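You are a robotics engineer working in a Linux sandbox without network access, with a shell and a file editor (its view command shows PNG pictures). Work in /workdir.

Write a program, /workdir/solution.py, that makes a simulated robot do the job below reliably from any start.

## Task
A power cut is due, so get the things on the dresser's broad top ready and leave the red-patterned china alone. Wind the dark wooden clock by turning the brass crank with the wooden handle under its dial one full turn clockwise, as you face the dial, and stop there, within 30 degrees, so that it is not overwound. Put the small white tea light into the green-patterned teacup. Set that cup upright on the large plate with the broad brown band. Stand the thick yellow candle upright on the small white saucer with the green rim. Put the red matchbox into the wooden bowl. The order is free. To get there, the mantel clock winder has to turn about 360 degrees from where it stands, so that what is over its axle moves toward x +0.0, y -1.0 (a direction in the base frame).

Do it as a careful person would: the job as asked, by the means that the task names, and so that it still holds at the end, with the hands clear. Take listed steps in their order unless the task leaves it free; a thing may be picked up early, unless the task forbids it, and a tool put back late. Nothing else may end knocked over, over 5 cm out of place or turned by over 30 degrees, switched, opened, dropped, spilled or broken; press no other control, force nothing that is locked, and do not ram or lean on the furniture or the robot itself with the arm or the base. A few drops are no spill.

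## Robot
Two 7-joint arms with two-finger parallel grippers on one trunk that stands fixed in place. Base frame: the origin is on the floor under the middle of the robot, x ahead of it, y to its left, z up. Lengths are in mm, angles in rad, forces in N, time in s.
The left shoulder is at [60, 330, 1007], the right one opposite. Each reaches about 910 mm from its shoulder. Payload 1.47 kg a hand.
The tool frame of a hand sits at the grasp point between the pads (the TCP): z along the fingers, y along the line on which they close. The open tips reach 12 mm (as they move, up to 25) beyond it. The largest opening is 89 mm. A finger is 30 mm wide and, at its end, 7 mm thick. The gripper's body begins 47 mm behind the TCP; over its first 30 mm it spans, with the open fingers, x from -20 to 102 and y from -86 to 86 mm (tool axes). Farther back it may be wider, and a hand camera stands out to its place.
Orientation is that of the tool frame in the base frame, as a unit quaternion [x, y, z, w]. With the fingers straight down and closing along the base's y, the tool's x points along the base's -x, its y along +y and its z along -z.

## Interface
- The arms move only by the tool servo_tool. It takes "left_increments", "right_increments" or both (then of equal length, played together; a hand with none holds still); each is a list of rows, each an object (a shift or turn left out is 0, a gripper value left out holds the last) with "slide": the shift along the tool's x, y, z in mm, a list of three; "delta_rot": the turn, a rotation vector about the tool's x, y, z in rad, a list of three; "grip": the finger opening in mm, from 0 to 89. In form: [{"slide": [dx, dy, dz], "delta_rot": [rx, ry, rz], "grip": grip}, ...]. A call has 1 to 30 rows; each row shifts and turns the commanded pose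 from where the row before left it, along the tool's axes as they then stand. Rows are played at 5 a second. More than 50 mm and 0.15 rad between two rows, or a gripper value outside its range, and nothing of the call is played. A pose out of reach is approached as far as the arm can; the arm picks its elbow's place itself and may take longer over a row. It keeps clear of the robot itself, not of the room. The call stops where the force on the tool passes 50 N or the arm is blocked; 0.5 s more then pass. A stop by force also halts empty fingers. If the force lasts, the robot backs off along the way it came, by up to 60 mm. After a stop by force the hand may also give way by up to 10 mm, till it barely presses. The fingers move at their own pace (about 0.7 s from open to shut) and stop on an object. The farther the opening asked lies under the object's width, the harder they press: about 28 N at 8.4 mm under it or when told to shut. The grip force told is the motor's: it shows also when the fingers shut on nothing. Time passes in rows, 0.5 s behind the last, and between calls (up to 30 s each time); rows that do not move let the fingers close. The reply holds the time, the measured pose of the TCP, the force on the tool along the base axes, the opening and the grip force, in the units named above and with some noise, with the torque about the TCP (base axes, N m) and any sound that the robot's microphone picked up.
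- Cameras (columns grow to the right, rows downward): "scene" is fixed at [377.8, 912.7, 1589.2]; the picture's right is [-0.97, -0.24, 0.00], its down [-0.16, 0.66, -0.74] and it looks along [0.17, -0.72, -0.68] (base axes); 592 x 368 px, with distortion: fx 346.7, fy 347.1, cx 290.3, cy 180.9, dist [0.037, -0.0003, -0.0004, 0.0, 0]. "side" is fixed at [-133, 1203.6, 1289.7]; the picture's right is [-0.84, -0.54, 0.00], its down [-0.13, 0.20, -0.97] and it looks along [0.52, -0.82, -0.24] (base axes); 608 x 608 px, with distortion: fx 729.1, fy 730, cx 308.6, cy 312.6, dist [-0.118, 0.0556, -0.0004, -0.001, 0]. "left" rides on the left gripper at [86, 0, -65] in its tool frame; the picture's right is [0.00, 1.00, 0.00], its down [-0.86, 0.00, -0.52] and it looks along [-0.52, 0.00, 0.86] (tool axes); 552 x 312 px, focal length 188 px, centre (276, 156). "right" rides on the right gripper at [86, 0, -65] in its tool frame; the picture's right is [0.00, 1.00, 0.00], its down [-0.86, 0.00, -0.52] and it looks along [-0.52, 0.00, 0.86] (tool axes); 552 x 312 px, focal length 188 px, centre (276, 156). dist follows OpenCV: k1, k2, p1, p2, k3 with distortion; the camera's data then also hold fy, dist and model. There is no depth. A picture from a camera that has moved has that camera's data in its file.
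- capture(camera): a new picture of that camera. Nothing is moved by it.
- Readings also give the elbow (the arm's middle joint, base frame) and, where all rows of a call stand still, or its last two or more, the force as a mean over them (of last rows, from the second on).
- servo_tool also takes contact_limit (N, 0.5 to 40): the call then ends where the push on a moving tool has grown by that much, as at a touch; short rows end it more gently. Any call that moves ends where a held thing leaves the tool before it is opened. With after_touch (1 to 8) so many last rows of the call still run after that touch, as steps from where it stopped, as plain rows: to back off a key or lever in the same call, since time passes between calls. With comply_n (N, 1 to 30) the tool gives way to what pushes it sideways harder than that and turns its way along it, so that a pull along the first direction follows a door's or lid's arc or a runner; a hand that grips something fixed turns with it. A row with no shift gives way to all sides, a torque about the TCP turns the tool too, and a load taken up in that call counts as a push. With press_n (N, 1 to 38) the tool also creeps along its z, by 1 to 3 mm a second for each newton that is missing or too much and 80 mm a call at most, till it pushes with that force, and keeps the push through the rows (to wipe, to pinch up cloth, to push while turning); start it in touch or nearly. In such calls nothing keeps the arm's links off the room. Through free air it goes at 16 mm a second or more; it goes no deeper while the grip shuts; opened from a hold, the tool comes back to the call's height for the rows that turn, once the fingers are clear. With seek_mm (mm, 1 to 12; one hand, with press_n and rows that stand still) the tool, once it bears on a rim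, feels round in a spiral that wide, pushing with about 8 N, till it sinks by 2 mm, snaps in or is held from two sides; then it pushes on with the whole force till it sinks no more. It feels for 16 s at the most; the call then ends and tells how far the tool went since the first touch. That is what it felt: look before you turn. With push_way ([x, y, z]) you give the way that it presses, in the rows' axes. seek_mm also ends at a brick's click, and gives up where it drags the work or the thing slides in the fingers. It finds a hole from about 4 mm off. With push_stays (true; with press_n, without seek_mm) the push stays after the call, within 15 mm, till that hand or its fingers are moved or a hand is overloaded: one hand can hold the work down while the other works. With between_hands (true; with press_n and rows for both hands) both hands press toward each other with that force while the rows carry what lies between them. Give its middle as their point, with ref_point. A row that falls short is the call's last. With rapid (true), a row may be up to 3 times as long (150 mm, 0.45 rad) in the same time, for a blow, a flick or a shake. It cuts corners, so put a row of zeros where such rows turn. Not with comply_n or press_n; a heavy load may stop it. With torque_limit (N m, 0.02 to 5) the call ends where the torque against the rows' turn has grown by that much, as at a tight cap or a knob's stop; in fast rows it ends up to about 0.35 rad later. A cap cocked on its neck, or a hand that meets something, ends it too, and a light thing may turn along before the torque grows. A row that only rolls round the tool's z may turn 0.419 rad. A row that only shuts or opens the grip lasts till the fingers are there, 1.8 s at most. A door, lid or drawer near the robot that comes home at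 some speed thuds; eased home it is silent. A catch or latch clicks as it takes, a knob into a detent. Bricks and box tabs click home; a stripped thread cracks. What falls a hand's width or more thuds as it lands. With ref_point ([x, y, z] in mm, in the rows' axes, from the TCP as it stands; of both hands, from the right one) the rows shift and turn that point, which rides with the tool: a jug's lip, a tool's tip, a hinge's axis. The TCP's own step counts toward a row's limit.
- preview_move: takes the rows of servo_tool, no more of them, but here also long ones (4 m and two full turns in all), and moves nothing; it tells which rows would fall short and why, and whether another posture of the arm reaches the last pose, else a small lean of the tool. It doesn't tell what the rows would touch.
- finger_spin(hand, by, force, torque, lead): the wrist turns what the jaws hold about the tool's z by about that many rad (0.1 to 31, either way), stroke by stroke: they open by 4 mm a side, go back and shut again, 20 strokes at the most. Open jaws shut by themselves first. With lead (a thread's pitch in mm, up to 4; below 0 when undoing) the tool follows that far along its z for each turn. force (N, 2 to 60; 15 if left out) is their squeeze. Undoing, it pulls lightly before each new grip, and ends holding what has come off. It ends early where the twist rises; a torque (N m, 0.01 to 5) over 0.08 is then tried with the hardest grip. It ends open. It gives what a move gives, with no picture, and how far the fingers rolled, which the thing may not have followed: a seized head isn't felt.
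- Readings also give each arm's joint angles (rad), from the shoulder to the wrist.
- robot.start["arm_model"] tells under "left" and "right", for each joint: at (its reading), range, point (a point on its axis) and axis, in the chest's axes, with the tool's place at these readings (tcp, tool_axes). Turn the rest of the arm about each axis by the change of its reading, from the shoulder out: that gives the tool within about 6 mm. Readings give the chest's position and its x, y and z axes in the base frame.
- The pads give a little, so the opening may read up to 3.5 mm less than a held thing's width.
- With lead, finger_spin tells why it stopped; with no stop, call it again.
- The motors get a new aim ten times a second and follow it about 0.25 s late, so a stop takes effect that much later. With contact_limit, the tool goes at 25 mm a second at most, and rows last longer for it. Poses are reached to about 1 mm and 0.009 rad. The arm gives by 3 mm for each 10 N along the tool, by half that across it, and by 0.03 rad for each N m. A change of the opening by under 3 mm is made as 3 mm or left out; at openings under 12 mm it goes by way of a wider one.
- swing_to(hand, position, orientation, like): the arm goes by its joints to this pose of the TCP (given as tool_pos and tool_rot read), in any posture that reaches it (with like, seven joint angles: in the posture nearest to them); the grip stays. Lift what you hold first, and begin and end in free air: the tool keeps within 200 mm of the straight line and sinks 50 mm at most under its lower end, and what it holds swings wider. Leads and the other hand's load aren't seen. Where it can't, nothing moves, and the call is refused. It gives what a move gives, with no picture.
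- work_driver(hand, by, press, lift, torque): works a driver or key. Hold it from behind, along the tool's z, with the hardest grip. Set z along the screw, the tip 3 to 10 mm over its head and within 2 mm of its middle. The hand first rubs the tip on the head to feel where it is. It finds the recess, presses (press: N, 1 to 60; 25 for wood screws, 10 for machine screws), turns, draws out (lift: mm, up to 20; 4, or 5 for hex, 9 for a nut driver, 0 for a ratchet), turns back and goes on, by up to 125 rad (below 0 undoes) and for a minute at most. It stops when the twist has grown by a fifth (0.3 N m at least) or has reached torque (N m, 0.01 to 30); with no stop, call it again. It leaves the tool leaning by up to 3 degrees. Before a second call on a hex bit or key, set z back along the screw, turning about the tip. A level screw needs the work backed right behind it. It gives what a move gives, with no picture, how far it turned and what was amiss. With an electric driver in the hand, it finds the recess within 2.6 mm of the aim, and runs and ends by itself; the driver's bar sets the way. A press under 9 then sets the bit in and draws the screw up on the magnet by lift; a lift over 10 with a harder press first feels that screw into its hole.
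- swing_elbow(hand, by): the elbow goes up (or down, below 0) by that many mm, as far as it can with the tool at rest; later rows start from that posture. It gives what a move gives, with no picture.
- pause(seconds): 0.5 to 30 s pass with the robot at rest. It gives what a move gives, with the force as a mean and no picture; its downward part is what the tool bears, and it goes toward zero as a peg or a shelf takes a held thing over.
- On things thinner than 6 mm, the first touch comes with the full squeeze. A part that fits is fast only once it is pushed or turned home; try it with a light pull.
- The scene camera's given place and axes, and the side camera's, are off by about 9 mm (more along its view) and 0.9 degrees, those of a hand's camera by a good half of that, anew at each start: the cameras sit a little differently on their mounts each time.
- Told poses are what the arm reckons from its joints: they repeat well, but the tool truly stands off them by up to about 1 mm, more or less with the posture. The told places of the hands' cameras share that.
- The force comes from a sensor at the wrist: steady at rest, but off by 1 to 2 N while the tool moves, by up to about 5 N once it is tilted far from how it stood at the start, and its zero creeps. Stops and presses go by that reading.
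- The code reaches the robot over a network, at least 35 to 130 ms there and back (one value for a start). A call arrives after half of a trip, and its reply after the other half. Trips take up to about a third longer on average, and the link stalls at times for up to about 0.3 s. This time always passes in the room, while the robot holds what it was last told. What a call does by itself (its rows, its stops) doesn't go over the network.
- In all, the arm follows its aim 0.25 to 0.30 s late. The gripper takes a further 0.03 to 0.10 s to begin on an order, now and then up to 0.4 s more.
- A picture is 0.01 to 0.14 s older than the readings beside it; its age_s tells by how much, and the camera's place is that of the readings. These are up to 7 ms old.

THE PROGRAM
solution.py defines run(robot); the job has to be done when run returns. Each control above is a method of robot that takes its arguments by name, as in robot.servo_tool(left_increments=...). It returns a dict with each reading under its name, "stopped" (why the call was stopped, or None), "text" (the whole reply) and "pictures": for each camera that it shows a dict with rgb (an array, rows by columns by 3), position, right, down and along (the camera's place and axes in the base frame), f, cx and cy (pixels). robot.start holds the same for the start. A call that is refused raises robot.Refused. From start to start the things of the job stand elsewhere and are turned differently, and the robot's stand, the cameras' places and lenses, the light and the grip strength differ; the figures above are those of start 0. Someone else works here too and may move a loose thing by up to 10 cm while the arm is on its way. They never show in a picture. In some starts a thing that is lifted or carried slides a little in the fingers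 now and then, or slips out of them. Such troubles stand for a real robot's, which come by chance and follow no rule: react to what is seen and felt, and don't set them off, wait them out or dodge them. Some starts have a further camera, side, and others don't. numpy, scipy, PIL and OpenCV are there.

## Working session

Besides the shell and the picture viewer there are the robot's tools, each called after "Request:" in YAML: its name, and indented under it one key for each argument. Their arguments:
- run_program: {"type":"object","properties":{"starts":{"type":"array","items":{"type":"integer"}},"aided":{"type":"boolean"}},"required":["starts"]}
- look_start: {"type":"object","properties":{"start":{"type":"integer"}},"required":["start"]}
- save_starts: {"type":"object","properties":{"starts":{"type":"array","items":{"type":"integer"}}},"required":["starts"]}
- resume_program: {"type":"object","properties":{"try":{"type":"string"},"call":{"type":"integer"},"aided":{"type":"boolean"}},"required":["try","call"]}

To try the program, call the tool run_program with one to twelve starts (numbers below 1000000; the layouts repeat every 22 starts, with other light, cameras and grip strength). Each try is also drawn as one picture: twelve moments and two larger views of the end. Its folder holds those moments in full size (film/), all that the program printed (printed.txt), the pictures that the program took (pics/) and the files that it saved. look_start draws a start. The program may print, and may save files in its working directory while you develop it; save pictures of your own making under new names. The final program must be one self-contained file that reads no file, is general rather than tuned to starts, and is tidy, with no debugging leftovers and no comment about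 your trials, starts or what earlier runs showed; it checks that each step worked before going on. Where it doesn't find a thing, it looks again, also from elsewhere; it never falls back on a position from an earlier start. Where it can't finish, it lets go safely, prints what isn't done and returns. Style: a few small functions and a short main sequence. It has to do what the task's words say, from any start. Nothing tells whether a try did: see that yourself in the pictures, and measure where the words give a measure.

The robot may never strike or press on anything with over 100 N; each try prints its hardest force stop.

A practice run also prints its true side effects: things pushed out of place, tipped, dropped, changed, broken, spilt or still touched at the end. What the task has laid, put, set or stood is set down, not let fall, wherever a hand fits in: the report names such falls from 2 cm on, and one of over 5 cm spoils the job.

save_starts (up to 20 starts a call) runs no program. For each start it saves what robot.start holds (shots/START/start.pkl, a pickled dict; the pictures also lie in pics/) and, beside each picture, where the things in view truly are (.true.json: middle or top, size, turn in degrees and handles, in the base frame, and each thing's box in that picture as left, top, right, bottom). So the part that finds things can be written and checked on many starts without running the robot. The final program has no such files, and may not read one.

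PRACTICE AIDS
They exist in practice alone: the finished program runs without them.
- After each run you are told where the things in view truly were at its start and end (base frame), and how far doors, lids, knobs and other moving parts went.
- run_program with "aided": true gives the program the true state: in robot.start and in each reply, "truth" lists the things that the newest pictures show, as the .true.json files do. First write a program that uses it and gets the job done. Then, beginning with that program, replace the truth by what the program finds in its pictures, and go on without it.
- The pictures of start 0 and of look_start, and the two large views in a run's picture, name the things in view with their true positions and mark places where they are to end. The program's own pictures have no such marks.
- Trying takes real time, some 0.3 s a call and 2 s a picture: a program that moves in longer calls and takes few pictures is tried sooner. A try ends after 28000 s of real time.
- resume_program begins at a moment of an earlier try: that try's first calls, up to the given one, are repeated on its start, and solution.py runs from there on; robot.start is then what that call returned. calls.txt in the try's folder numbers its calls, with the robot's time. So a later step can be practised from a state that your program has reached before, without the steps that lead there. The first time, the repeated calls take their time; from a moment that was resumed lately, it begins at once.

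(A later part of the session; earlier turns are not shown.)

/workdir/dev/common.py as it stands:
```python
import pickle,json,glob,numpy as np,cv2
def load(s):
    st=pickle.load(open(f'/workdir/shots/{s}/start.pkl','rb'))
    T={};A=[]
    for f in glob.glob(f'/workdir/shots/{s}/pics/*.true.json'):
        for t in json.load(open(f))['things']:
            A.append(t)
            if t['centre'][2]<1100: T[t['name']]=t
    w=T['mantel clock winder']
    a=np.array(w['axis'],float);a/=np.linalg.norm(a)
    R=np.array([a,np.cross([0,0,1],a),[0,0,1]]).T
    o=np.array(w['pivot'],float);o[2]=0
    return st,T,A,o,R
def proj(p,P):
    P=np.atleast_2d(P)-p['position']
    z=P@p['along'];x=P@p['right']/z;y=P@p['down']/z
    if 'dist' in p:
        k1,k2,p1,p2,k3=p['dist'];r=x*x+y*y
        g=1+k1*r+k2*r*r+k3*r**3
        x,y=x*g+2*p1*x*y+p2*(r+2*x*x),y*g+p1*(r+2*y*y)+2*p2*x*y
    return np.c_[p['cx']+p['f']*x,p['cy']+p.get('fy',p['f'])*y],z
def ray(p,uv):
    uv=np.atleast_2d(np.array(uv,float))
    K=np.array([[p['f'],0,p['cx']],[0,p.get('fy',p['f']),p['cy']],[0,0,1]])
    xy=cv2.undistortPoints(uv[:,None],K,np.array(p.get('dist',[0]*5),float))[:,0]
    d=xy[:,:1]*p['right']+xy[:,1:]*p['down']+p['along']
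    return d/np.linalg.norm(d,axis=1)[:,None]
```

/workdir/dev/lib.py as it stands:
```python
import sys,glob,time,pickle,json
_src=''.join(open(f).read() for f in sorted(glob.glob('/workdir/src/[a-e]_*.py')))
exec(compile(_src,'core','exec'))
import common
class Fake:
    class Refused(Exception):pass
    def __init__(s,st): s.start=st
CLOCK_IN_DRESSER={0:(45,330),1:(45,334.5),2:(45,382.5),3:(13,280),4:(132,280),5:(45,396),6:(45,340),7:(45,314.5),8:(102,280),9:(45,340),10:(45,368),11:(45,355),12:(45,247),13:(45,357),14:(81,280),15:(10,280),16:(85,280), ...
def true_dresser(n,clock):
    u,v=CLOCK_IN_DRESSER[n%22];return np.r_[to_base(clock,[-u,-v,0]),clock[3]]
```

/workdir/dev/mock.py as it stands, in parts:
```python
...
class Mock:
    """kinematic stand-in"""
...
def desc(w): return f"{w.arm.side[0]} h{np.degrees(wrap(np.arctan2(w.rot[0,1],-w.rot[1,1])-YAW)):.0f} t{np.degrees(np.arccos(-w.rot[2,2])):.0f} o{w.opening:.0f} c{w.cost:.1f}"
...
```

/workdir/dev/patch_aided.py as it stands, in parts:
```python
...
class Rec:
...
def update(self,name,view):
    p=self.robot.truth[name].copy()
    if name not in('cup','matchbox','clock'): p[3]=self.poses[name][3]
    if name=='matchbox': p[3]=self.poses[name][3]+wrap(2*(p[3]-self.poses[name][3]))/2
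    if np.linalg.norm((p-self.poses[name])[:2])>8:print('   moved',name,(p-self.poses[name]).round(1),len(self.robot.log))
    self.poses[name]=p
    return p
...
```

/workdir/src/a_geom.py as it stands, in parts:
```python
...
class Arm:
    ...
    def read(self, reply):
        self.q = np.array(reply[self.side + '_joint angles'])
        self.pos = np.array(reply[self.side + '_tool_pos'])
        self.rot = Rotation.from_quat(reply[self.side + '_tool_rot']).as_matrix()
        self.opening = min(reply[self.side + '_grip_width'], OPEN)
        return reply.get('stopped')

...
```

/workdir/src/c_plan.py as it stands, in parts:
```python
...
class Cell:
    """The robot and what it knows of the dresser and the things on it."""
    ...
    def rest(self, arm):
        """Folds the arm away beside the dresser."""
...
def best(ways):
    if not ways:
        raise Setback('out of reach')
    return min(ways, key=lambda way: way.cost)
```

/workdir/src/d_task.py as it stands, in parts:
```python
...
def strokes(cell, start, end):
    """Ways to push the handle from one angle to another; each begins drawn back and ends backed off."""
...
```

Request:
run_program:
  starts: [2,3,4,5,6,7,8,9,10,11]
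  aided: true

```text
start 2: the program ran to its end; ended at 191 s after 133 calls; force stops 0; side effects: none; picture: runs/009_start2/film.png
truly, at the start (base frame, mm): mantel clock winder middle [789.0, 106.0, 951.0], turned to 0.0 degrees (shut 0.0, open 360.0); tea light middle [694.0, -95.0, 907.0], turned 33.0 degrees; teacup middle [584.0, -245.0, 932.0], turned -35.0 degrees; brown-rimmed plate middle [455.0, -406.0, 908.0], turned -46.0 degrees; candle middle [405.0, -596.0, 945.0], turned 20.0 degrees; saucer middle [575.0, -238.0, 905.0], turned -37.0 degrees; matchbox middle [275.0, -525.0, 908.0], turned -150.0 degrees; wooden dish middle [748.0, -321.0, 923.0], turned 119.0 degrees; drinking glass middle [569.0, -626.0, 1520.0], turned -108.0 degrees; teacup middle [660.0, -627.0, 1202.0], turned -162.0 degrees; drinking glass middle [630.0, -565.0, 1520.0], turned -121.0 degrees; saucer middle [670.0, -624.0, 1176.0], turned -125.0 degrees; teacup middle [557.0, -729.0, 1202.0], turned -165.0 degrees; dresser right glass door middle [542.0, -511.0, 1626.0], turned to 0.0 degrees (shut 0.0, open 100.0); drinking glass middle [509.0, -686.0, 1520.0], turned -111.0 degrees; saucer middle [568.0, -726.0, 1176.0], turned -116.0 degrees
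truly, at the end (base frame, mm): mantel clock winder middle [791.0, 107.0, 951.0], turned to 365.1 degrees (shut 0.0, open 360.0); tea light middle [456.0, -407.0, 918.0], turned -1.0 degrees; teacup middle [465.0, -413.0, 932.0], turned -29.0 degrees; brown-rimmed plate middle [455.0, -406.0, 908.0], turned -46.0 degrees; candle middle [576.0, -238.0, 949.0], turned 20.0 degrees; saucer middle [575.0, -238.0, 905.0], turned -37.0 degrees; matchbox middle [748.0, -321.0, 916.0], turned -180.0 degrees; wooden dish middle [748.0, -321.0, 923.0], turned 119.0 degrees; teacup middle [557.0, -729.0, 1202.0], turned -165.0 degrees; saucer middle [568.0, -726.0, 1176.0], turned -116.0 degrees
truly, parts that move: mantel clock winder turns from 0 (shut) to 360 (open) degrees: 0 at the start, 0 to 365.1 on the way, 365.1 at the end; dresser right glass door turns from 0 (shut) to 100 (open) degrees: 0 at the start, 0 to 0 on the way, 0 at the end; dresser left drawer slides from 0 (shut) to 336 (open) mm: 0 at the start, 0 to 0 on the way, 0 at the end; dresser right drawer slides from 0 (shut) to 336 (open) mm: 0 at the start, 0 to 0 on the way, 0 at the end
   grasp tea light right 5 38.0 36.5 
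   set 0.0 False [ 0.4 -0.2 -0.4] 36.5
   grasp matchbox right 15 37 24.8 
matchbox: the matchbox was missed
   moved matchbox [  9.  -66.    0.   -0.1] 53
   grasp matchbox right 15 37 37.2 
   set 0.0 True [0.6 0.3 9.6] 36.8
   grasp cup right 0 75.0 76.5 
   set 0.0 True [-0.2 -0.8  0.2] 76.5
   grasp candle right 0 60.0 59.5 
   set 0.0 True [ 0.4 -0.2  0.6] 59.5
   stroke left [  0. 189. 198.]
   stroke left [198. 357. 365.]
{'tea light': True, 'matchbox': True, 'cup': True, 'candle': True, 'clock': np.True_}
calls 133 real 272 cpu 13

start 3: the program ran to its end; ended at 239 s after 157 calls; force stops 0; side effects: none; picture: runs/009_start3/film.png
truly, at the start (base frame, mm): mantel clock winder middle [452.0, 230.0, 951.0], turned to 0.0 degrees (shut 0.0, open 360.0); tea light middle [584.0, -36.0, 907.0], turned -6.0 degrees; teacup middle [554.0, -163.0, 932.0], turned 10.0 degrees; brown-rimmed plate middle [618.0, -330.0, 908.0], turned 0.0 degrees; candle middle [650.0, -520.0, 945.0], turned -54.0 degrees; saucer middle [543.0, -165.0, 905.0], turned 8.0 degrees; matchbox middle [779.0, -478.0, 908.0], turned 150.0 degrees; wooden dish middle [856.0, -13.0, 923.0], turned 99.0 degrees; mantel clock middle [548.0, 230.0, 1022.0], turned -90.0 degrees; pencil middle [670.0, 150.0, 993.0], turned 180.0 degrees; pencil middle [683.0, 137.0, 993.0], turned -90.0 degrees; pencil middle [683.0, 163.0, 993.0], turned 90.0 degrees; pencil middle [696.0, 150.0, 993.0], turned 0.0 degrees; pencil vase middle [683.0, 150.0, 963.0], turned 0.0 degrees
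truly, at the end (base frame, mm): mantel clock winder middle [452.0, 228.0, 951.0], turned to 354.8 degrees (shut 0.0, open 360.0); tea light middle [619.0, -330.0, 918.0], turned -67.0 degrees; teacup middle [630.0, -334.0, 932.0], turned -20.0 degrees; brown-rimmed plate middle [618.0, -330.0, 908.0], turned 0.0 degrees; candle middle [544.0, -164.0, 949.0], turned 27.0 degrees; saucer middle [543.0, -165.0, 905.0], turned 8.0 degrees; matchbox middle [871.0, -5.0, 916.0], turned -153.0 degrees; wooden dish middle [856.0, -13.0, 923.0], turned 99.0 degrees
truly, parts that move: mantel clock winder turns from 0 (shut) to 360 (open) degrees: 0 at the start, 0 to 354.8 on the way, 354.8 at the end; dresser left drawer slides from 0 (shut) to 336 (open) mm: 0 at the start, 0 to 0 on the way, 0 at the end; dresser right drawer slides from 0 (shut) to 336 (open) mm: 0 at the start, 0 to 0 on the way, 0 at the end
   grasp tea light right 0 38.0 36.0 
   set 0.0 False [ 0.3  0.2 -0.7] 36.0
   grasp matchbox right 45 37 40.0 
   set 8.0 False [-0.2 -0.2  0.2] 38.9
   grasp cup right 0 75.0 76.9 
   set 0.0 True [ 0.6 -0.5  0.9] 76.9
   grasp candle right 15 60.0 59.2 
   set 0.0 True [ 0.4 -0.3  0.4] 59.2
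   stroke right [ 0. 92. 85.]
   stroke left [ 78. 274. 279.]
   stroke right [282. 357. 355.]
{'tea light': True, 'matchbox': True, 'cup': True, 'candle': True, 'clock': np.True_}
calls 157 real 302 cpu 12

start 4: the program ran to its end; ended at 197 s after 134 calls; force stops 0; side effects: none; picture: runs/009_start4/film.png
truly, at the start (base frame, mm): mantel clock winder middle [571.0, 230.0, 951.0], turned to 0.0 degrees (shut 0.0, open 360.0); tea light middle [540.0, -81.0, 907.0], turned -8.0 degrees; teacup middle [673.0, -163.0, 932.0], turned 10.0 degrees; brown-rimmed plate middle [806.0, -402.0, 908.0], turned 14.0 degrees; candle middle [626.0, -522.0, 945.0], turned 62.0 degrees; saucer middle [662.0, -165.0, 905.0], turned 8.0 degrees; matchbox middle [558.0, -425.0, 908.0], turned 128.0 degrees; wooden dish middle [886.0, -21.0, 923.0], turned -34.0 degrees
truly, at the end (base frame, mm): mantel clock winder middle [571.0, 228.0, 951.0], turned to 354.6 degrees (shut 0.0, open 360.0); tea light middle [807.0, -402.0, 918.0], turned -59.0 degrees; teacup middle [818.0, -406.0, 932.0], turned -20.0 degrees; brown-rimmed plate middle [806.0, -402.0, 908.0], turned 14.0 degrees; candle middle [662.0, -166.0, 949.0], turned 132.0 degrees; saucer middle [662.0, -165.0, 905.0], turned 8.0 degrees; matchbox middle [886.0, -21.0, 916.0], turned -160.0 degrees; wooden dish middle [886.0, -21.0, 923.0], turned -34.0 degrees
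truly, parts that move: mantel clock winder turns from 0 (shut) to 360 (open) degrees: 0 at the start, 0 to 354.6 on the way, 354.6 at the end; dresser left drawer slides from 0 (shut) to 336 (open) mm: 0 at the start, 0 to 0 on the way, 0 at the end; dresser right drawer slides from 0 (shut) to 336 (open) mm: 0 at the start, 0 to 0 on the way, 0 at the end
   grasp tea light right 0 38.0 36.4 
   set 0.0 False [-0.1 -0.5 -1. ] 36.4
   grasp matchbox right 50 37 36.8 
matchbox: the right arm refused a move: it found no way there; nothing moved
   set 8.0 False [-0.8 -0.1  0.9] 36.8
   grasp cup right 45 75.0 76.8 
   set 0.0 True [ 0.1 -0.   0.4] 76.8
   grasp candle right 10 60.0 59.5 
   set 0.0 True [-0.3 -0.5  0.6] 59.5
   stroke right [  0. 189. 200.]
   stroke right [200. 357. 355.]
{'tea light': True, 'matchbox': True, 'cup': True, 'candle': True, 'clock': np.True_}
calls 133 real 283 cpu 10

start 5: the program ran to its end; ended at 179 s after 121 calls; force stops 0; side effects: none; picture: runs/009_start5/film.png
truly, at the start (base frame, mm): mantel clock winder middle [728.0, 44.0, 951.0], turned to 0.0 degrees (shut 0.0, open 360.0); tea light middle [631.0, -164.0, 907.0], turned -16.0 degrees; teacup middle [523.0, -306.0, 932.0], turned -35.0 degrees; brown-rimmed plate middle [400.0, -473.0, 908.0], turned 59.0 degrees; candle middle [290.0, -619.0, 945.0], turned -109.0 degrees; saucer middle [513.0, -300.0, 905.0], turned -37.0 degrees; matchbox middle [522.0, -622.0, 908.0], turned -141.0 degrees; wooden dish middle [716.0, -399.0, 923.0], turned -81.0 degrees; teacup middle [589.0, -698.0, 1202.0], turned -162.0 degrees; saucer middle [600.0, -694.0, 1176.0], turned -125.0 degrees; teacup middle [691.0, -595.0, 1202.0], turned -165.0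 degrees; saucer middle [702.0, -592.0, 1176.0], turned -73.0 degrees
truly, at the end (base frame, mm): mantel clock winder middle [727.0, 43.0, 951.0], turned to 354.7 degrees (shut 0.0, open 360.0); tea light middle [400.0, -473.0, 918.0], turned -45.0 degrees; teacup middle [410.0, -481.0, 932.0], turned -40.0 degrees; brown-rimmed plate middle [400.0, -473.0, 908.0], turned 59.0 degrees; candle middle [514.0, -300.0, 949.0], turned -57.0 degrees; saucer middle [513.0, -300.0, 905.0], turned -37.0 degrees; matchbox middle [716.0, -399.0, 916.0], turned -100.0 degrees; wooden dish middle [716.0, -399.0, 923.0], turned -81.0 degrees; teacup middle [486.0, -800.0, 1202.0], turned -165.0 degrees; saucer middle [497.0, -797.0, 1176.0], turned -116.0 degrees
truly, parts that move: mantel clock winder turns from 0 (shut) to 360 (open) degrees: 0 at the start, 0 to 354.7 on the way, 354.7 at the end; dresser left drawer slides from 0 (shut) to 336 (open) mm: 0 at the start, 0 to 0 on the way, 0 at the end; dresser right glass door turns from 0 (shut) to 100 (open) degrees: 0 at the start, 0 to 0 on the way, 0 at the end; dresser right drawer slides from 0 (shut) to 336 (open) mm: 0 at the start, 0 to 0 on the way, 0 at the end
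   grasp tea light right 0 38.0 35.8 
   set 0.0 False [-0.3 -0.2  1.1] 35.8
   grasp matchbox right 25 60 60.2 
   set 0.0 True [-1.  -0.2  4.9] 60.2
   grasp cup right 0 75.0 76.8 
   set 0.0 True [-0.4  0.   0.3] 76.8
   grasp candle right 0 60.0 59.5 
   set 0.0 True [-0.1  0.2  0.5] 59.5
   stroke left [  0. 189. 198.]
   stroke left [198. 357. 355.]
{'tea light': True, 'matchbox': True, 'cup': True, 'candle': True, 'clock': np.True_}
calls 121 real 250 cpu 12

start 6: the program ran to its end; ended at 180 s after 124 calls; force stops 0; side effects: none; picture: runs/009_start6/film.png
truly, at the start (base frame, mm): mantel clock winder middle [584.0, 790.0, 951.0], turned to 0.0 degrees (shut 0.0, open 360.0); tea light middle [691.0, 597.0, 907.0], turned -115.0 degrees; teacup middle [686.0, 397.0, 932.0], turned 10.0 degrees; brown-rimmed plate middle [750.0, 230.0, 908.0], turned 0.0 degrees; candle middle [774.0, -19.0, 945.0], turned 1.0 degrees; saucer middle [675.0, 395.0, 905.0], turned 8.0 degrees; matchbox middle [896.0, 163.0, 908.0], turned -103.0 degrees; wooden dish middle [882.0, 536.0, 923.0], turned 15.0 degrees
truly, at the end (base frame, mm): mantel clock winder middle [584.0, 788.0, 951.0], turned to 355.2 degrees (shut 0.0, open 360.0); tea light middle [752.0, 229.0, 918.0], turned -169.0 degrees; teacup middle [764.0, 229.0, 932.0], turned 0.0 degrees; brown-rimmed plate middle [750.0, 230.0, 908.0], turned 0.0 degrees; candle middle [676.0, 396.0, 949.0], turned 41.0 degrees; saucer middle [675.0, 395.0, 905.0], turned 8.0 degrees; matchbox middle [882.0, 536.0, 916.0], turned -80.0 degrees; wooden dish middle [882.0, 536.0, 923.0], turned 15.0 degrees
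truly, parts that move: mantel clock winder turns from 0 (shut) to 360 (open) degrees: 0 at the start, 0 to 355.2 on the way, 355.2 at the end; dresser right drawer slides from 0 (shut) to 336 (open) mm: 0 at the start, 0 to 0 on the way, 0 at the end; dresser left drawer slides from 0 (shut) to 336 (open) mm: 0 at the start, 0 to 0 on the way, 0 at the end
   grasp tea light left 10 38.0 36.1 
   set 0.0 False [ 0.1 -0.1  0.1] 36.1
   grasp matchbox left 45 60 60.0 
   set 8.0 False [ 0.1 -0.7  0.2] 60.0
   grasp cup left 15 75.0 76.8 
   set 0.0 True [ 0.8 -0.4  0.7] 76.8
   grasp candle left 35 60.0 59.6 
   set 0.0 True [-0.2  0.3  1.3] 59.6
   stroke left [  0. 189. 198.]
   stroke left [198. 357. 355.]
{'tea light': True, 'matchbox': True, 'cup': True, 'candle': True, 'clock': np.True_}
calls 124 real 248 cpu 10

start 7: the program ran to its end; ended at 186 s after 125 calls; force stops 0; side effects: none; picture: runs/009_start7/film.png
truly, at the start (base frame, mm): mantel clock winder middle [741.0, 58.0, 951.0], turned to 0.0 degrees (shut 0.0, open 360.0); tea light middle [572.0, -153.0, 907.0], turned 178.0 degrees; teacup middle [536.0, -293.0, 932.0], turned -35.0 degrees; brown-rimmed plate middle [553.0, -618.0, 908.0], turned 125.0 degrees; candle middle [347.0, -564.0, 945.0], turned -32.0 degrees; saucer middle [527.0, -286.0, 905.0], turned -37.0 degrees; matchbox middle [356.0, -371.0, 908.0], turned -114.0 degrees; wooden dish middle [751.0, -391.0, 923.0], turned 25.0 degrees; teacup middle [557.0, -729.0, 1202.0], turned -165.0 degrees; saucer middle [568.0, -726.0, 1176.0], turned -116.0 degrees; teacup middle [660.0, -627.0, 1202.0], turned -162.0 degrees; saucer middle [670.0, -624.0, 1176.0], turned -125.0 degrees; teacup middle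 [762.0, -524.0, 1202.0], turned -165.0 degrees; saucer middle [773.0, -521.0, 1176.0], turned -73.0 degrees; drinking glass middle [569.0, -626.0, 1520.0], turned -108.0 degrees; drinking glass middle [509.0, -686.0, 1520.0], turned -111.0 degrees
truly, at the end (base frame, mm): mantel clock winder middle [742.0, 59.0, 951.0], turned to 363.3 degrees (shut 0.0, open 360.0); tea light middle [552.0, -619.0, 918.0], turned 119.0 degrees; teacup middle [562.0, -625.0, 932.0], turned -37.0 degrees; brown-rimmed plate middle [553.0, -618.0, 908.0], turned 125.0 degrees; candle middle [528.0, -286.0, 949.0], turned 8.0 degrees; saucer middle [527.0, -286.0, 905.0], turned -37.0 degrees; matchbox middle [752.0, -391.0, 916.0], turned -30.0 degrees; wooden dish middle [751.0, -391.0, 923.0], turned 25.0 degrees; teacup middle [557.0, -729.0, 1202.0], turned -165.0 degrees; saucer middle [568.0, -726.0, 1176.0], turned -116.0 degrees
truly, parts that move: mantel clock winder turns from 0 (shut) to 360 (open) degrees: 0 at the start, 0 to 363.3 on the way, 363.3 at the end; dresser right drawer slides from 0 (shut) to 336 (open) mm: 0 at the start, 0 to 0 on the way, 0 at the end; dresser left drawer slides from 0 (shut) to 336 (open) mm: 0 at the start, 0 to 0 on the way, 0 at the end
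   grasp tea light right 0 38.0 36.4 
   set 0.0 False [-0.1  0.3  0.3] 36.4
   grasp matchbox right 25 37 36.7 
   set 0.0 True [0.4 0.6 4.3] 36.7
   grasp cup right 50 75.0 77.6 
   set 0.0 True [0.6 0.4 1.5] 77.2
   grasp candle right 0 60.0 59.6 
   set 0.0 True [0.5 0.1 1. ] 59.6
   stroke left [  0. 189. 200.]
   stroke left [200. 357. 363.]
{'tea light': True, 'matchbox': True, 'cup': True, 'candle': True, 'clock': np.True_}
calls 125 real 244 cpu 11

start 8: the program ran to its end; ended at 223 s after 153 calls; force stops 0; side effects: none; picture: runs/009_start8/film.png
truly, at the start (base frame, mm): mantel clock winder middle [541.0, 330.0, 951.0], turned to 0.0 degrees (shut 0.0, open 360.0); tea light middle [524.0, -130.0, 907.0], turned 150.0 degrees; teacup middle [643.0, -63.0, 932.0], turned 10.0 degrees; brown-rimmed plate middle [707.0, -230.0, 908.0], turned 0.0 degrees; candle middle [528.0, -264.0, 945.0], turned -140.0 degrees; saucer middle [632.0, -65.0, 905.0], turned 8.0 degrees; matchbox middle [849.0, -378.0, 908.0], turned 90.0 degrees; wooden dish middle [822.0, 93.0, 923.0], turned 94.0 degrees
truly, at the end (base frame, mm): mantel clock winder middle [541.0, 328.0, 951.0], turned to 356.5 degrees (shut 0.0, open 360.0); tea light middle [710.0, -227.0, 918.0], turned 113.0 degrees; teacup middle [720.0, -224.0, 932.0], turned 20.0 degrees; brown-rimmed plate middle [707.0, -230.0, 908.0], turned 0.0 degrees; candle middle [632.0, -63.0, 949.0], turned -114.0 degrees; saucer middle [632.0, -65.0, 905.0], turned 8.0 degrees; matchbox middle [822.0, 94.0, 916.0], turned -155.0 degrees; wooden dish middle [822.0, 93.0, 923.0], turned 94.0 degrees
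truly, parts that move: mantel clock winder turns from 0 (shut) to 360 (open) degrees: 0 at the start, 0 to 356.5 on the way, 356.5 at the end; dresser left drawer slides from 0 (shut) to 336 (open) mm: 0 at the start, 0 to 0 on the way, 0 at the end; dresser right drawer slides from 0 (shut) to 336 (open) mm: 0 at the start, 0 to 0 on the way, 0 at the end
   grasp tea light right 0 38.0 36.3 
   set 0.0 False [-0.6  0.1 -0.5] 36.3
   grasp matchbox right 50 37 39.6 
matchbox: the right hand fell short
   set 8.0 True [ 0.4 -0.5 12.4] 38.1
   grasp cup right 10 75.0 77.0 
   set 0.0 True [ 0.6 -0.2  0.5] 77.0
   moved candle [ 39. -41.   0.   0.] 88
   grasp candle right 5 60.0 59.6 
   set 0.0 True [-0.1  0.1  0.7] 59.6
   stroke right [ 0. 92. 85.]
   stroke left [ 78. 274. 279.]
   stroke right [282. 357. 356.]
{'tea light': True, 'matchbox': True, 'cup': True, 'candle': True, 'clock': np.True_}
calls 153 real 321 cpu 13

start 9: the program ran to its end; ended at 166 s after 117 calls; force stops 0; side effects: none; picture: runs/009_start9/film.png
truly, at the start (base frame, mm): mantel clock winder middle [484.0, 290.0, 951.0], turned to 0.0 degrees (shut 0.0, open 360.0); tea light middle [552.0, 65.0, 907.0], turned -35.0 degrees; teacup middle [586.0, -103.0, 932.0], turned 10.0 degrees; brown-rimmed plate middle [784.0, -268.0, 908.0], turned -82.0 degrees; candle middle [537.0, -493.0, 945.0], turned 174.0 degrees; saucer middle [575.0, -105.0, 905.0], turned 8.0 degrees; matchbox middle [785.0, -466.0, 908.0], turned 88.0 degrees; wooden dish middle [784.0, 23.0, 923.0], turned 148.0 degrees; mantel clock middle [580.0, 290.0, 1022.0], turned -90.0 degrees; pencil middle [702.0, 210.0, 993.0], turned 180.0 degrees; pencil middle [715.0, 197.0, 993.0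], turned -90.0 degrees; pencil middle [715.0, 223.0, 993.0], turned 90.0 degrees; pencil middle [728.0, 210.0, 993.0], turned 0.0 degrees; pencil vase middle [715.0, 210.0, 963.0], turned 0.0 degrees
truly, at the end (base frame, mm): mantel clock winder middle [484.0, 313.0, 970.0], turned to 78.3 degrees (shut 0.0, open 360.0); tea light middle [786.0, -267.0, 918.0], turned -88.0 degrees; teacup middle [798.0, -269.0, 932.0], turned -10.0 degrees; brown-rimmed plate middle [784.0, -268.0, 908.0], turned -82.0 degrees; candle middle [574.0, -104.0, 949.0], turned -126.0 degrees; saucer middle [575.0, -105.0, 905.0], turned 8.0 degrees; matchbox middle [783.0, 24.0, 916.0], turned -159.0 degrees; wooden dish middle [784.0, 23.0, 923.0], turned 148.0 degrees
truly, parts that move: mantel clock winder turns from 0 (shut) to 360 (open) degrees: 0 at the start, 0 to 86.4 on the way, 78.3 at the end; dresser right drawer slides from 0 (shut) to 336 (open) mm: 0 at the start, 0 to 0 on the way, 0 at the end; dresser left drawer slides from 0 (shut) to 336 (open) mm: 0 at the start, 0 to 0 on the way, 0 at the end
   grasp tea light right 0 38.0 36.8 
   set 0.0 False [ 0.2  0.5 -0.5] 36.8
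   grasp matchbox right 45 37 37.6 
   set 8.0 False [ 0.1 -0.9 -0.5] 37.6
   grasp cup right 40 75.0 76.8 
   set 0.0 True [ 0.7 -0.1  0.9] 76.8
   grasp candle right 0 60.0 59.2 
   set 0.0 True [-0.4  0.9  1.2] 59.2
   swing off [-0.47  0.32  0.68 -0.01  0.29 -0.02 -0.59]
   stroke right [ 0. 92. 82.]
clock: out of reach
clock: out of reach
clock: out of reach
clock: out of reach
clock: out of reach
clock: out of reach
clock: out of reach
clock: out of reach
clock: out of reach
{'tea light': True, 'matchbox': True, 'cup': True, 'candle': True, 'clock': np.False_}
calls 117 real 227 cpu 10

start 10: the program ran to its end; ended at 198 s after 137 calls; force stops 0; side effects: none; picture: runs/009_start10/film.png
truly, at the start (base frame, mm): mantel clock winder middle [708.0, 24.0, 951.0], turned to 0.0 degrees (shut 0.0, open 360.0); tea light middle [606.0, -265.0, 907.0], turned -135.0 degrees; teacup middle [503.0, -326.0, 932.0], turned -35.0 degrees; brown-rimmed plate middle [366.0, -506.0, 908.0], turned 38.0 degrees; candle middle [211.0, -643.0, 945.0], turned -116.0 degrees; saucer middle [494.0, -320.0, 905.0], turned -37.0 degrees; matchbox middle [531.0, -687.0, 908.0], turned 69.0 degrees; wooden dish middle [791.0, -518.0, 923.0], turned -41.0 degrees
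truly, at the end (base frame, mm): mantel clock winder middle [706.0, 22.0, 952.0], turned to 353.6 degrees (shut 0.0, open 360.0); tea light middle [368.0, -506.0, 918.0], turned 166.0 degrees; teacup middle [376.0, -514.0, 932.0], turned -40.0 degrees; brown-rimmed plate middle [366.0, -506.0, 908.0], turned 38.0 degrees; candle middle [495.0, -320.0, 949.0], turned -89.0 degrees; saucer middle [494.0, -320.0, 905.0], turned -37.0 degrees; matchbox middle [790.0, -518.0, 916.0], turned 50.0 degrees; wooden dish middle [791.0, -518.0, 923.0], turned -40.0 degrees; teacup middle [486.0, -800.0, 1202.0], turned -165.0 degrees; saucer middle [497.0, -797.0, 1176.0], turned -116.0 degrees
truly, parts that move: mantel clock winder turns from 0 (shut) to 360 (open) degrees: 0 at the start, 0 to 353.6 on the way, 353.6 at the end; dresser left drawer slides from 0 (shut) to 336 (open) mm: 0 at the start, 0 to 0 on the way, 0 at the end; dresser right drawer slides from 0 (shut) to 336 (open) mm: 0 at the start, 0 to 0 on the way, 0 at the end
   swing off [ 0.01 -0.    0.02  0.    0.11  0.01 -0.1 ]
   grasp tea light right 0 38.0 36.5 
   set 0.0 False [-0.4  0.4 -1. ] 36.5
   grasp matchbox right 50 60 60.0 
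   set 8.0 False [-0.4  0.4  0.3] 60.0
   grasp cup right 0 75.0 76.8 
   set 0.0 True [0.2 0.5 0.7] 76.8
   moved candle [ 50. -49.   0.   0.] 84
   grasp candle right 5 60.0 59.2 
   set 0.0 True [ 0.6 -0.2  7.5] 59.2
   stroke left [  0. 189. 198.]
   stroke left [198. 357. 354.]
{'tea light': True, 'matchbox': True, 'cup': True, 'candle': True, 'clock': np.True_}
calls 137 real 284 cpu 13

start 11: the program ran to its end; ended at 240 s after 158 calls; force stops 0; side effects: none; picture: runs/009_start11/film.png
truly, at the start (base frame, mm): mantel clock winder middle [484.0, 505.0, 951.0], turned to 0.0 degrees (shut 0.0, open 360.0); tea light middle [552.0, 247.0, 907.0], turned 68.0 degrees; teacup middle [586.0, 112.0, 932.0], turned 10.0 degrees; brown-rimmed plate middle [848.0, -69.0, 908.0], turned -119.0 degrees; candle middle [694.0, -326.0, 945.0], turned -168.0 degrees; saucer middle [575.0, 110.0, 905.0], turned 8.0 degrees; matchbox middle [650.0, -237.0, 908.0], turned 176.0 degrees; wooden dish middle [879.0, 299.0, 923.0], turned 79.0 degrees; mantel clock middle [580.0, 505.0, 1022.0], turned -90.0 degrees; pencil middle [702.0, 425.0, 993.0], turned 180.0 degrees; pencil middle [715.0, 412.0, 993.0], turned -90.0 degrees; pencil middle [715.0, 438.0, 993.0], turned 90.0 degrees; pencil middle [728.0, 425.0, 993.0], turned 0.0 degrees; pencil vase middle [715.0, 425.0, 963.0], turned 0.0 degrees
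truly, at the end (base frame, mm): mantel clock winder middle [484.0, 503.0, 951.0], turned to 354.3 degrees (shut 0.0, open 360.0); tea light middle [851.0, -68.0, 918.0], turned 79.0 degrees; teacup middle [862.0, -72.0, 932.0], turned -20.0 degrees; brown-rimmed plate middle [848.0, -69.0, 908.0], turned -119.0 degrees; candle middle [575.0, 110.0, 949.0], turned -130.0 degrees; saucer middle [575.0, 110.0, 905.0], turned 8.0 degrees; matchbox middle [880.0, 299.0, 916.0], turned -160.0 degrees; wooden dish middle [879.0, 299.0, 923.0], turned 79.0 degrees
truly, parts that move: mantel clock winder turns from 0 (shut) to 360 (open) degrees: 0 at the start, 0 to 354.3 on the way, 354.3 at the end; dresser left drawer slides from 0 (shut) to 336 (open) mm: 0 at the start, 0 to 0 on the way, 0 at the end; dresser right drawer slides from 0 (shut) to 336 (open) mm: 0 at the start, 0 to 0 on the way, 0 at the end
   grasp tea light left 0 38.0 36.0 
   set 0.0 False [ 0.1 -0.8 -0.6] 36.0
   grasp matchbox left 45 37 37.2 
   set 8.0 False [-0.4 -0.5 -0.2] 36.7
   grasp cup right 55 75.0 76.1 
   set 0.0 True [0.5 1.  0.5] 76.1
   grasp candle right 45 60.0 59.3 
   set 0.0 True [0.3 0.5 2.4] 59.3
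   stroke left [ 0. 92. 83.]
   stroke left [ 78. 272. 278.]
   stroke left [282. 357. 354.]
{'tea light': True, 'matchbox': True, 'cup': True, 'candle': True, 'clock': np.True_}
calls 158 real 309 cpu 11
```

```bash
cd /workdir/dev && cat t3.py; cat > t7.py <<'EOF'
from lib import *
exec(open('/workdir/dev/patch_aided.py').read())
import mock
def setup(n):
    m=mock.Mock(n);rec=Rec(m);cell=Cell(rec);del cell.poses['clutter'];cell.poses.update({k:v for k,v in rec.truth.items() if k!='crank'})
    cell.poses['dresser']=true_dresser(n,cell.poses['clock']);cell.poses['crank']=cell.poses['clock'];mock.YAW=cell.poses['clock'][3]
    for a in cell.arms: cell.rest(a)
    P=cell.poses;del P['tea light'];P['cup'][:3]=P['plate'][:3];P['candle'][:3]=P['saucer'][:3];P['matchbox'][:3]=P['bowl'][:3]
    return cell
if __name__=='__main__':
  for n in map(int,sys.argv[1:]):
    cell=setup(n)
    for s in range(0,360,20):
        o=[]
        for arc in (30,60,100,180):
            w=strokes(cell,np.radians(s),np.radians(s+arc))
            o.append(f"{len(w):3d} {mock.desc(best(w)) if w else '':24s}")
        print(n,s,*o)
EOF
python t7.py 9
```

```text
from mock import *
np.set_printoptions(linewidth=220,suppress=True)
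def setup(n):
    m=Mock(n);rec=Rec(m);cell=Cell(rec)
    del cell.poses['clutter'];cell.poses.update({k:v for k,v in rec.truth.items() if k!='crank'})
    cell.poses["dresser"]=true_dresser(n,cell.poses["clock"])
    for a in cell.arms: cell.rest(a)
    return cell
if __name__=='__main__':
  for n in map(int,sys.argv[1:]):
    cell=setup(n);d=cell.poses['dresser']
    print(n,'bowl',to_own(d,cell.poses['bowl'][:3]).round(),'box',to_own(d,cell.poses['matchbox'][:3]).round(),round(np.degrees(cell.poses['matchbox'][3]-d[3])%180),'shoulders',[to_own(d,a.shoulder)[:2].round() for a in cell.arms])
    for a in cell.arms:
        print('  pick',[desc(w) for w in sorted(grasps(cell,a,'matchbox',cell.poses['matchbox']),key=lambda w:w.cost)[:6]])
        print('  drop',[desc(w) for w in sorted(landings(cell,a,'matchbox',None,np.radians(np.r_[0:61:7.5]),37),key=lambda w:w.cost)[:6]])
9 0 124 r h60 t40 o14 c0.6        80 r h60 t64 o14 c0.7        34 r h60 t80 o14 c1.0         0                         
9 20  97 r h60 t48 o14 c0.6        57 r h60 t72 o14 c0.9        13 r h50 t80 o14 c1.2         0                         
9 40  70 r h60 t64 o14 c0.8        35 r h60 t80 o14 c1.0         0                            0                         
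9 60  46 r h60 t80 o14 c1.0        13 r h60 t80 o14 c1.2         0                            0                         
9 80  25 r h60 t80 o14 c1.0         0                            0                            1 l h-60 t72 o14 c2.2     
9 100   3 r h60 t80 o14 c2.4         0                            0                            1 l h-60 t64 o14 c1.4     
9 120   6 l h-50 t56 o14 c1.1        7 l h-60 t56 o14 c1.1        8 l h-60 t56 o14 c0.9        7 l h-60 t56 o14 c0.9     
9 140  19 l h-70 t40 o14 c0.7       19 l h-60 t48 o14 c0.7       18 l h-60 t40 o14 c0.7       15 l h-60 t48 o14 c0.7     
9 160  31 l h-60 t32 o14 c0.6       31 l h-60 t32 o14 c0.6       30 l h-50 t40 o14 c0.7       26 l h-60 t32 o14 c0.6     
9 180  40 l h-60 t32 o14 c0.6       38 l h-60 t32 o14 c0.6       37 l h-50 t40 o14 c0.7       31 l h-60 t24 o14 c0.7     
9 200  92 l h-60 t32 o14 c0.6       91 l h60 t24 o14 c0.7        89 l h-60 t32 o14 c0.6       59 l h60 t24 o14 c0.7      
9 220 140 r h60 t40 o14 c0.6       135 r h50 t40 o14 c0.5       130 r h60 t48 o14 c0.6        83 r h60 t40 o14 c0.6      
9 240 171 r h50 t40 o14 c0.5       166 r h60 t72 o14 c0.6       162 r h60 t48 o14 c0.5        81 r h60 t64 o14 c0.6      
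9 260 174 r h60 t72 o14 c0.6       165 r h60 t48 o14 c0.6       151 r h60 t40 o14 c0.6        56 r h60 t80 o14 c0.7      
9 280 182 r h60 t72 o14 c0.6       175 r h60 t40 o14 c0.5       134 r h60 t40 o14 c0.6        34 r h60 t80 o14 c0.9      
9 300 180 r h60 t32 o14 c0.5       162 r h60 t40 o14 c0.6       112 r h60 t40 o14 c0.6        12 r h50 t80 o14 c1.1      
9 320 170 r h60 t40 o14 c0.5       135 r h60 t40 o14 c0.6        80 r h60 t64 o14 c0.7         0                         
9 340 150 r h60 t40 o14 c0.6       112 r h60 t40 o14 c0.6        56 r h60 t80 o14 c0.8         0                         
```

```bash
cd /workdir/dev && cat > show.py <<'EOF'
import pickle,sys,numpy as np
np.set_printoptions(suppress=True,linewidth=200)
st,log=pickle.load(open(f'/workdir/runs/{sys.argv[1]}/log.pkl','rb'))
a,b=int(sys.argv[2]),int(sys.argv[3])
for i,(n,k,r) in list(enumerate(log,1))[a-1:b]:
    if n=='capture': print(i,'cap',k['camera']);continue
    h=k.get('hand') or ('left' if 'left_increments' in k else 'right')
    if n=='swing_to': d='swing '+str(np.round(k['like'],2))
    else:
        rows=k[h+'_increments'];d='grip %.0f'%rows[0]['grip'] if 'grip' in rows[0] else 'slide %s n%d cl%s'%(np.sum([x['slide'] for x in rows],0).round(),len(rows),k.get('contact_limit'))
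    print(i,h[0],d,'->',np.round(r[h+'_tool_pos']),np.round(r[h+'_joint angles'],2),r[h+'_grip_width'],np.round(r[h+'_ft_force']),(r['stopped'] or '')[:40])
EOF
python show.py 009_start8 48 72; echo; python show.py 009_start9 102 116; python - <<'EOF'
import pickle
st,log=pickle.load(open('/workdir/runs/009_start9/log.pkl','rb'))
print(st['arm_model']['left']['range'])
EOF
```

```text
Traceback (most recent call last):
  File "/workdir/dev/show.py", line 3, in <module>
    st,log=pickle.load(open(f'/workdir/runs/{sys.argv[1]}/log.pkl','rb'))
                       ~~~~^^^^^^^^^^^^^^^^^^^^^^^^^^^^^^^^^^^^^^^^^^^^^
FileNotFoundError: [Errno 2] No such file or directory: '/workdir/runs/009_start8/log.pkl'
Traceback (most recent call last):
  File "/workdir/dev/show.py", line 3, in <module>
    st,log=pickle.load(open(f'/workdir/runs/{sys.argv[1]}/log.pkl','rb'))
                       ~~~~^^^^^^^^^^^^^^^^^^^^^^^^^^^^^^^^^^^^^^^^^^^^^
FileNotFoundError: [Errno 2] No such file or directory: '/workdir/runs/009_start9/log.pkl'
Traceback (most recent call last):
  File "<stdin>", line 2, in <module>
FileNotFoundError: [Errno 2] No such file or directory: '/workdir/runs/009_start9/log.pkl'
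```

```bash
cd /workdir && ls -la runs/009_start8 runs/008_start0 runs/008_start1; ls runs/*/log.pkl; tail -3 runs/009_start8/printed.txt; head -c 1500 runs/009_start8/calls.txt; ls runs/009_start8/pics | head -20; cat runs/009_start8/pics/$(ls runs/009_start8/pics | grep json | sed -n 8p)
```

```text
runs/008_start0:
total 1764
drwxr-xr-x  4 agent agent    4096 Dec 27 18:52 .
drwxr-xr-x 19 agent agent    4096 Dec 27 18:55 ..
-rw-r--r--  1 agent agent    3546 Jan  1  1970 calls.txt
drwxr-xr-x  2 agent agent    4096 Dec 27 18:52 film
-rw-r--r--  1 agent agent 1738308 Jan  1  1970 film.png
drwxr-xr-x  2 agent agent    4096 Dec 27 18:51 pics
-rw-r--r--  1 agent agent    2469 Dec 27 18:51 printed.txt
-rw-r--r--  1 agent agent   37178 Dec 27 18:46 solution.py

runs/008_start1:
total 1688
drwxr-xr-x  4 agent agent    4096 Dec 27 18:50 .
drwxr-xr-x 19 agent agent    4096 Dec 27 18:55 ..
-rw-r--r--  1 agent agent    2286 Jan  1  1970 calls.txt
drwxr-xr-x  2 agent agent    4096 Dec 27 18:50 film
-rw-r--r--  1 agent agent 1660796 Jan  1  1970 film.png
drwxr-xr-x  2 agent agent    4096 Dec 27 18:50 pics
-rw-r--r--  1 agent agent    1921 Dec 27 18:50 printed.txt
-rw-r--r--  1 agent agent   37178 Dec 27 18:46 solution.py

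runs/009_start8:
total 1728
drwxr-xr-x  4 agent agent    4096 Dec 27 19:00 .
drwxr-xr-x 19 agent agent    4096 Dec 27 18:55 ..
-rw-r--r--  1 agent agent    3089 Jan  1  1970 calls.txt
drwxr-xr-x  2 agent agent    4096 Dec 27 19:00 film
-rw-r--r--  1 agent agent 1702675 Jan  1  1970 film.png
drwxr-xr-x  2 agent agent    4096 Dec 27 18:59 pics
-rw-r--r--  1 agent agent     579 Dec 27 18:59 printed.txt
-rw-r--r--  1 agent agent   37638 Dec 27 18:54 solution.py
runs/003_start0/log.pkl
runs/004_start0/log.pkl
runs/005_start0/log.pkl
runs/006_start0/log.pkl
runs/007_start0/log.pkl
   stroke right [282. 357. 356.]
{'tea light': True, 'matchbox': True, 'cup': True, 'candle': True, 'clock': np.True_}
calls 153 real 321 cpu 13
1 5.2 s swing_to
2 7.0 s swing_to
3 8.7 s swing_to
4 10.7 s swing_to
5 12.8 s swing_to
6 12.9 s capture
7 15.2 s swing_to
8 15.3 s capture
9 17.8 s swing_to
10 19.4 s swing_to
11 20.9 s swing_to
12 23.1 s swing_to
13 23.2 s capture
14 26.9 s swing_to
15 28.6 s swing_to
16 28.6 s capture
17 31.1 s swing_to
18 32.6 s swing_to
19 34.9 s swing_to
20 36.4 s swing_to
21 36.5 s capture
22 36.6 s capture
23 38.7 s servo_tool
24 40.3 s swing_to
25 41.8 s swing_to
26 42.6 s swing_to
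27 42.6 s capture
28 46.2 s servo_tool
29 46.3 s capture
30 47.5 s servo_tool
31 48.9 s servo_tool
32 48.9 s capture
33 50.0 s swing_to
34 52.0 s swing_to
35 52.0 s capture
36 52.9 s servo_tool
37 56.2 s servo_tool
38 56.3 s capture
39 57.3 s servo_tool
40 58.5 s servo_tool
41 60.3 s servo_tool
42 60.3 s capture
43 64.1 s swing_to
44 65.3 s servo_tool
45 65.4 s capture
46 69.0 s servo_tool
47 69.0 s capture
48 70.4 s servo_tool
49 71.8 s servo_tool
50 73.9 s swing_to
51 75.3 s swing_to
52 77.0 s swing_to
53 79.2 s swing_to
54 80.7 s swing_to
55 82.4 s swing_to
56 83.5 s swing_to
57 85.2 s swing_to
58 86.9 s swing_to
59 88.5 s swing_to
60 89.6 s swing_to
61 89.7 s capture
62 90.5 s servo_tool
63 94.0 s servo_tool
64 94.0 s capture
65 95.0 s servo_tool
66 96.8 s servo_tool
67 96.8 s capture
68 98.6 s swing_to
69 99.9 s swing_to
70 101.1 s servo_tool
71 101.2 s capture
72 104.8 s servo_tool
73 104.8 s capture
74 105.8 s servo_tool
75 107.2 s servo_tool
76 107.2 s capture
77 108.2 s swing_to
78 109.6 s swing_to000_left.json
000_left.png
000_right.json
000_right.png
000_scene.json
000_scene.png
000_side.json
000_side.png
008_left.json
008_left.png
010_left.json
010_left.png
017_right.json
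017_right.png
021_right.json
021_right.png
027_scene.json
027_scene.png
028_side.json
028_side.png
{"position": [377.5, 278.2, 1196.9], "right": [0.2542, -0.9672, 0.0012], "down": [-0.7964, -0.2101, -0.5671], "along": [0.5488, 0.1432, -0.8236], "f": 187.9, "cx": 276.0, "cy": 156.0, "age_s": 0.021}
```

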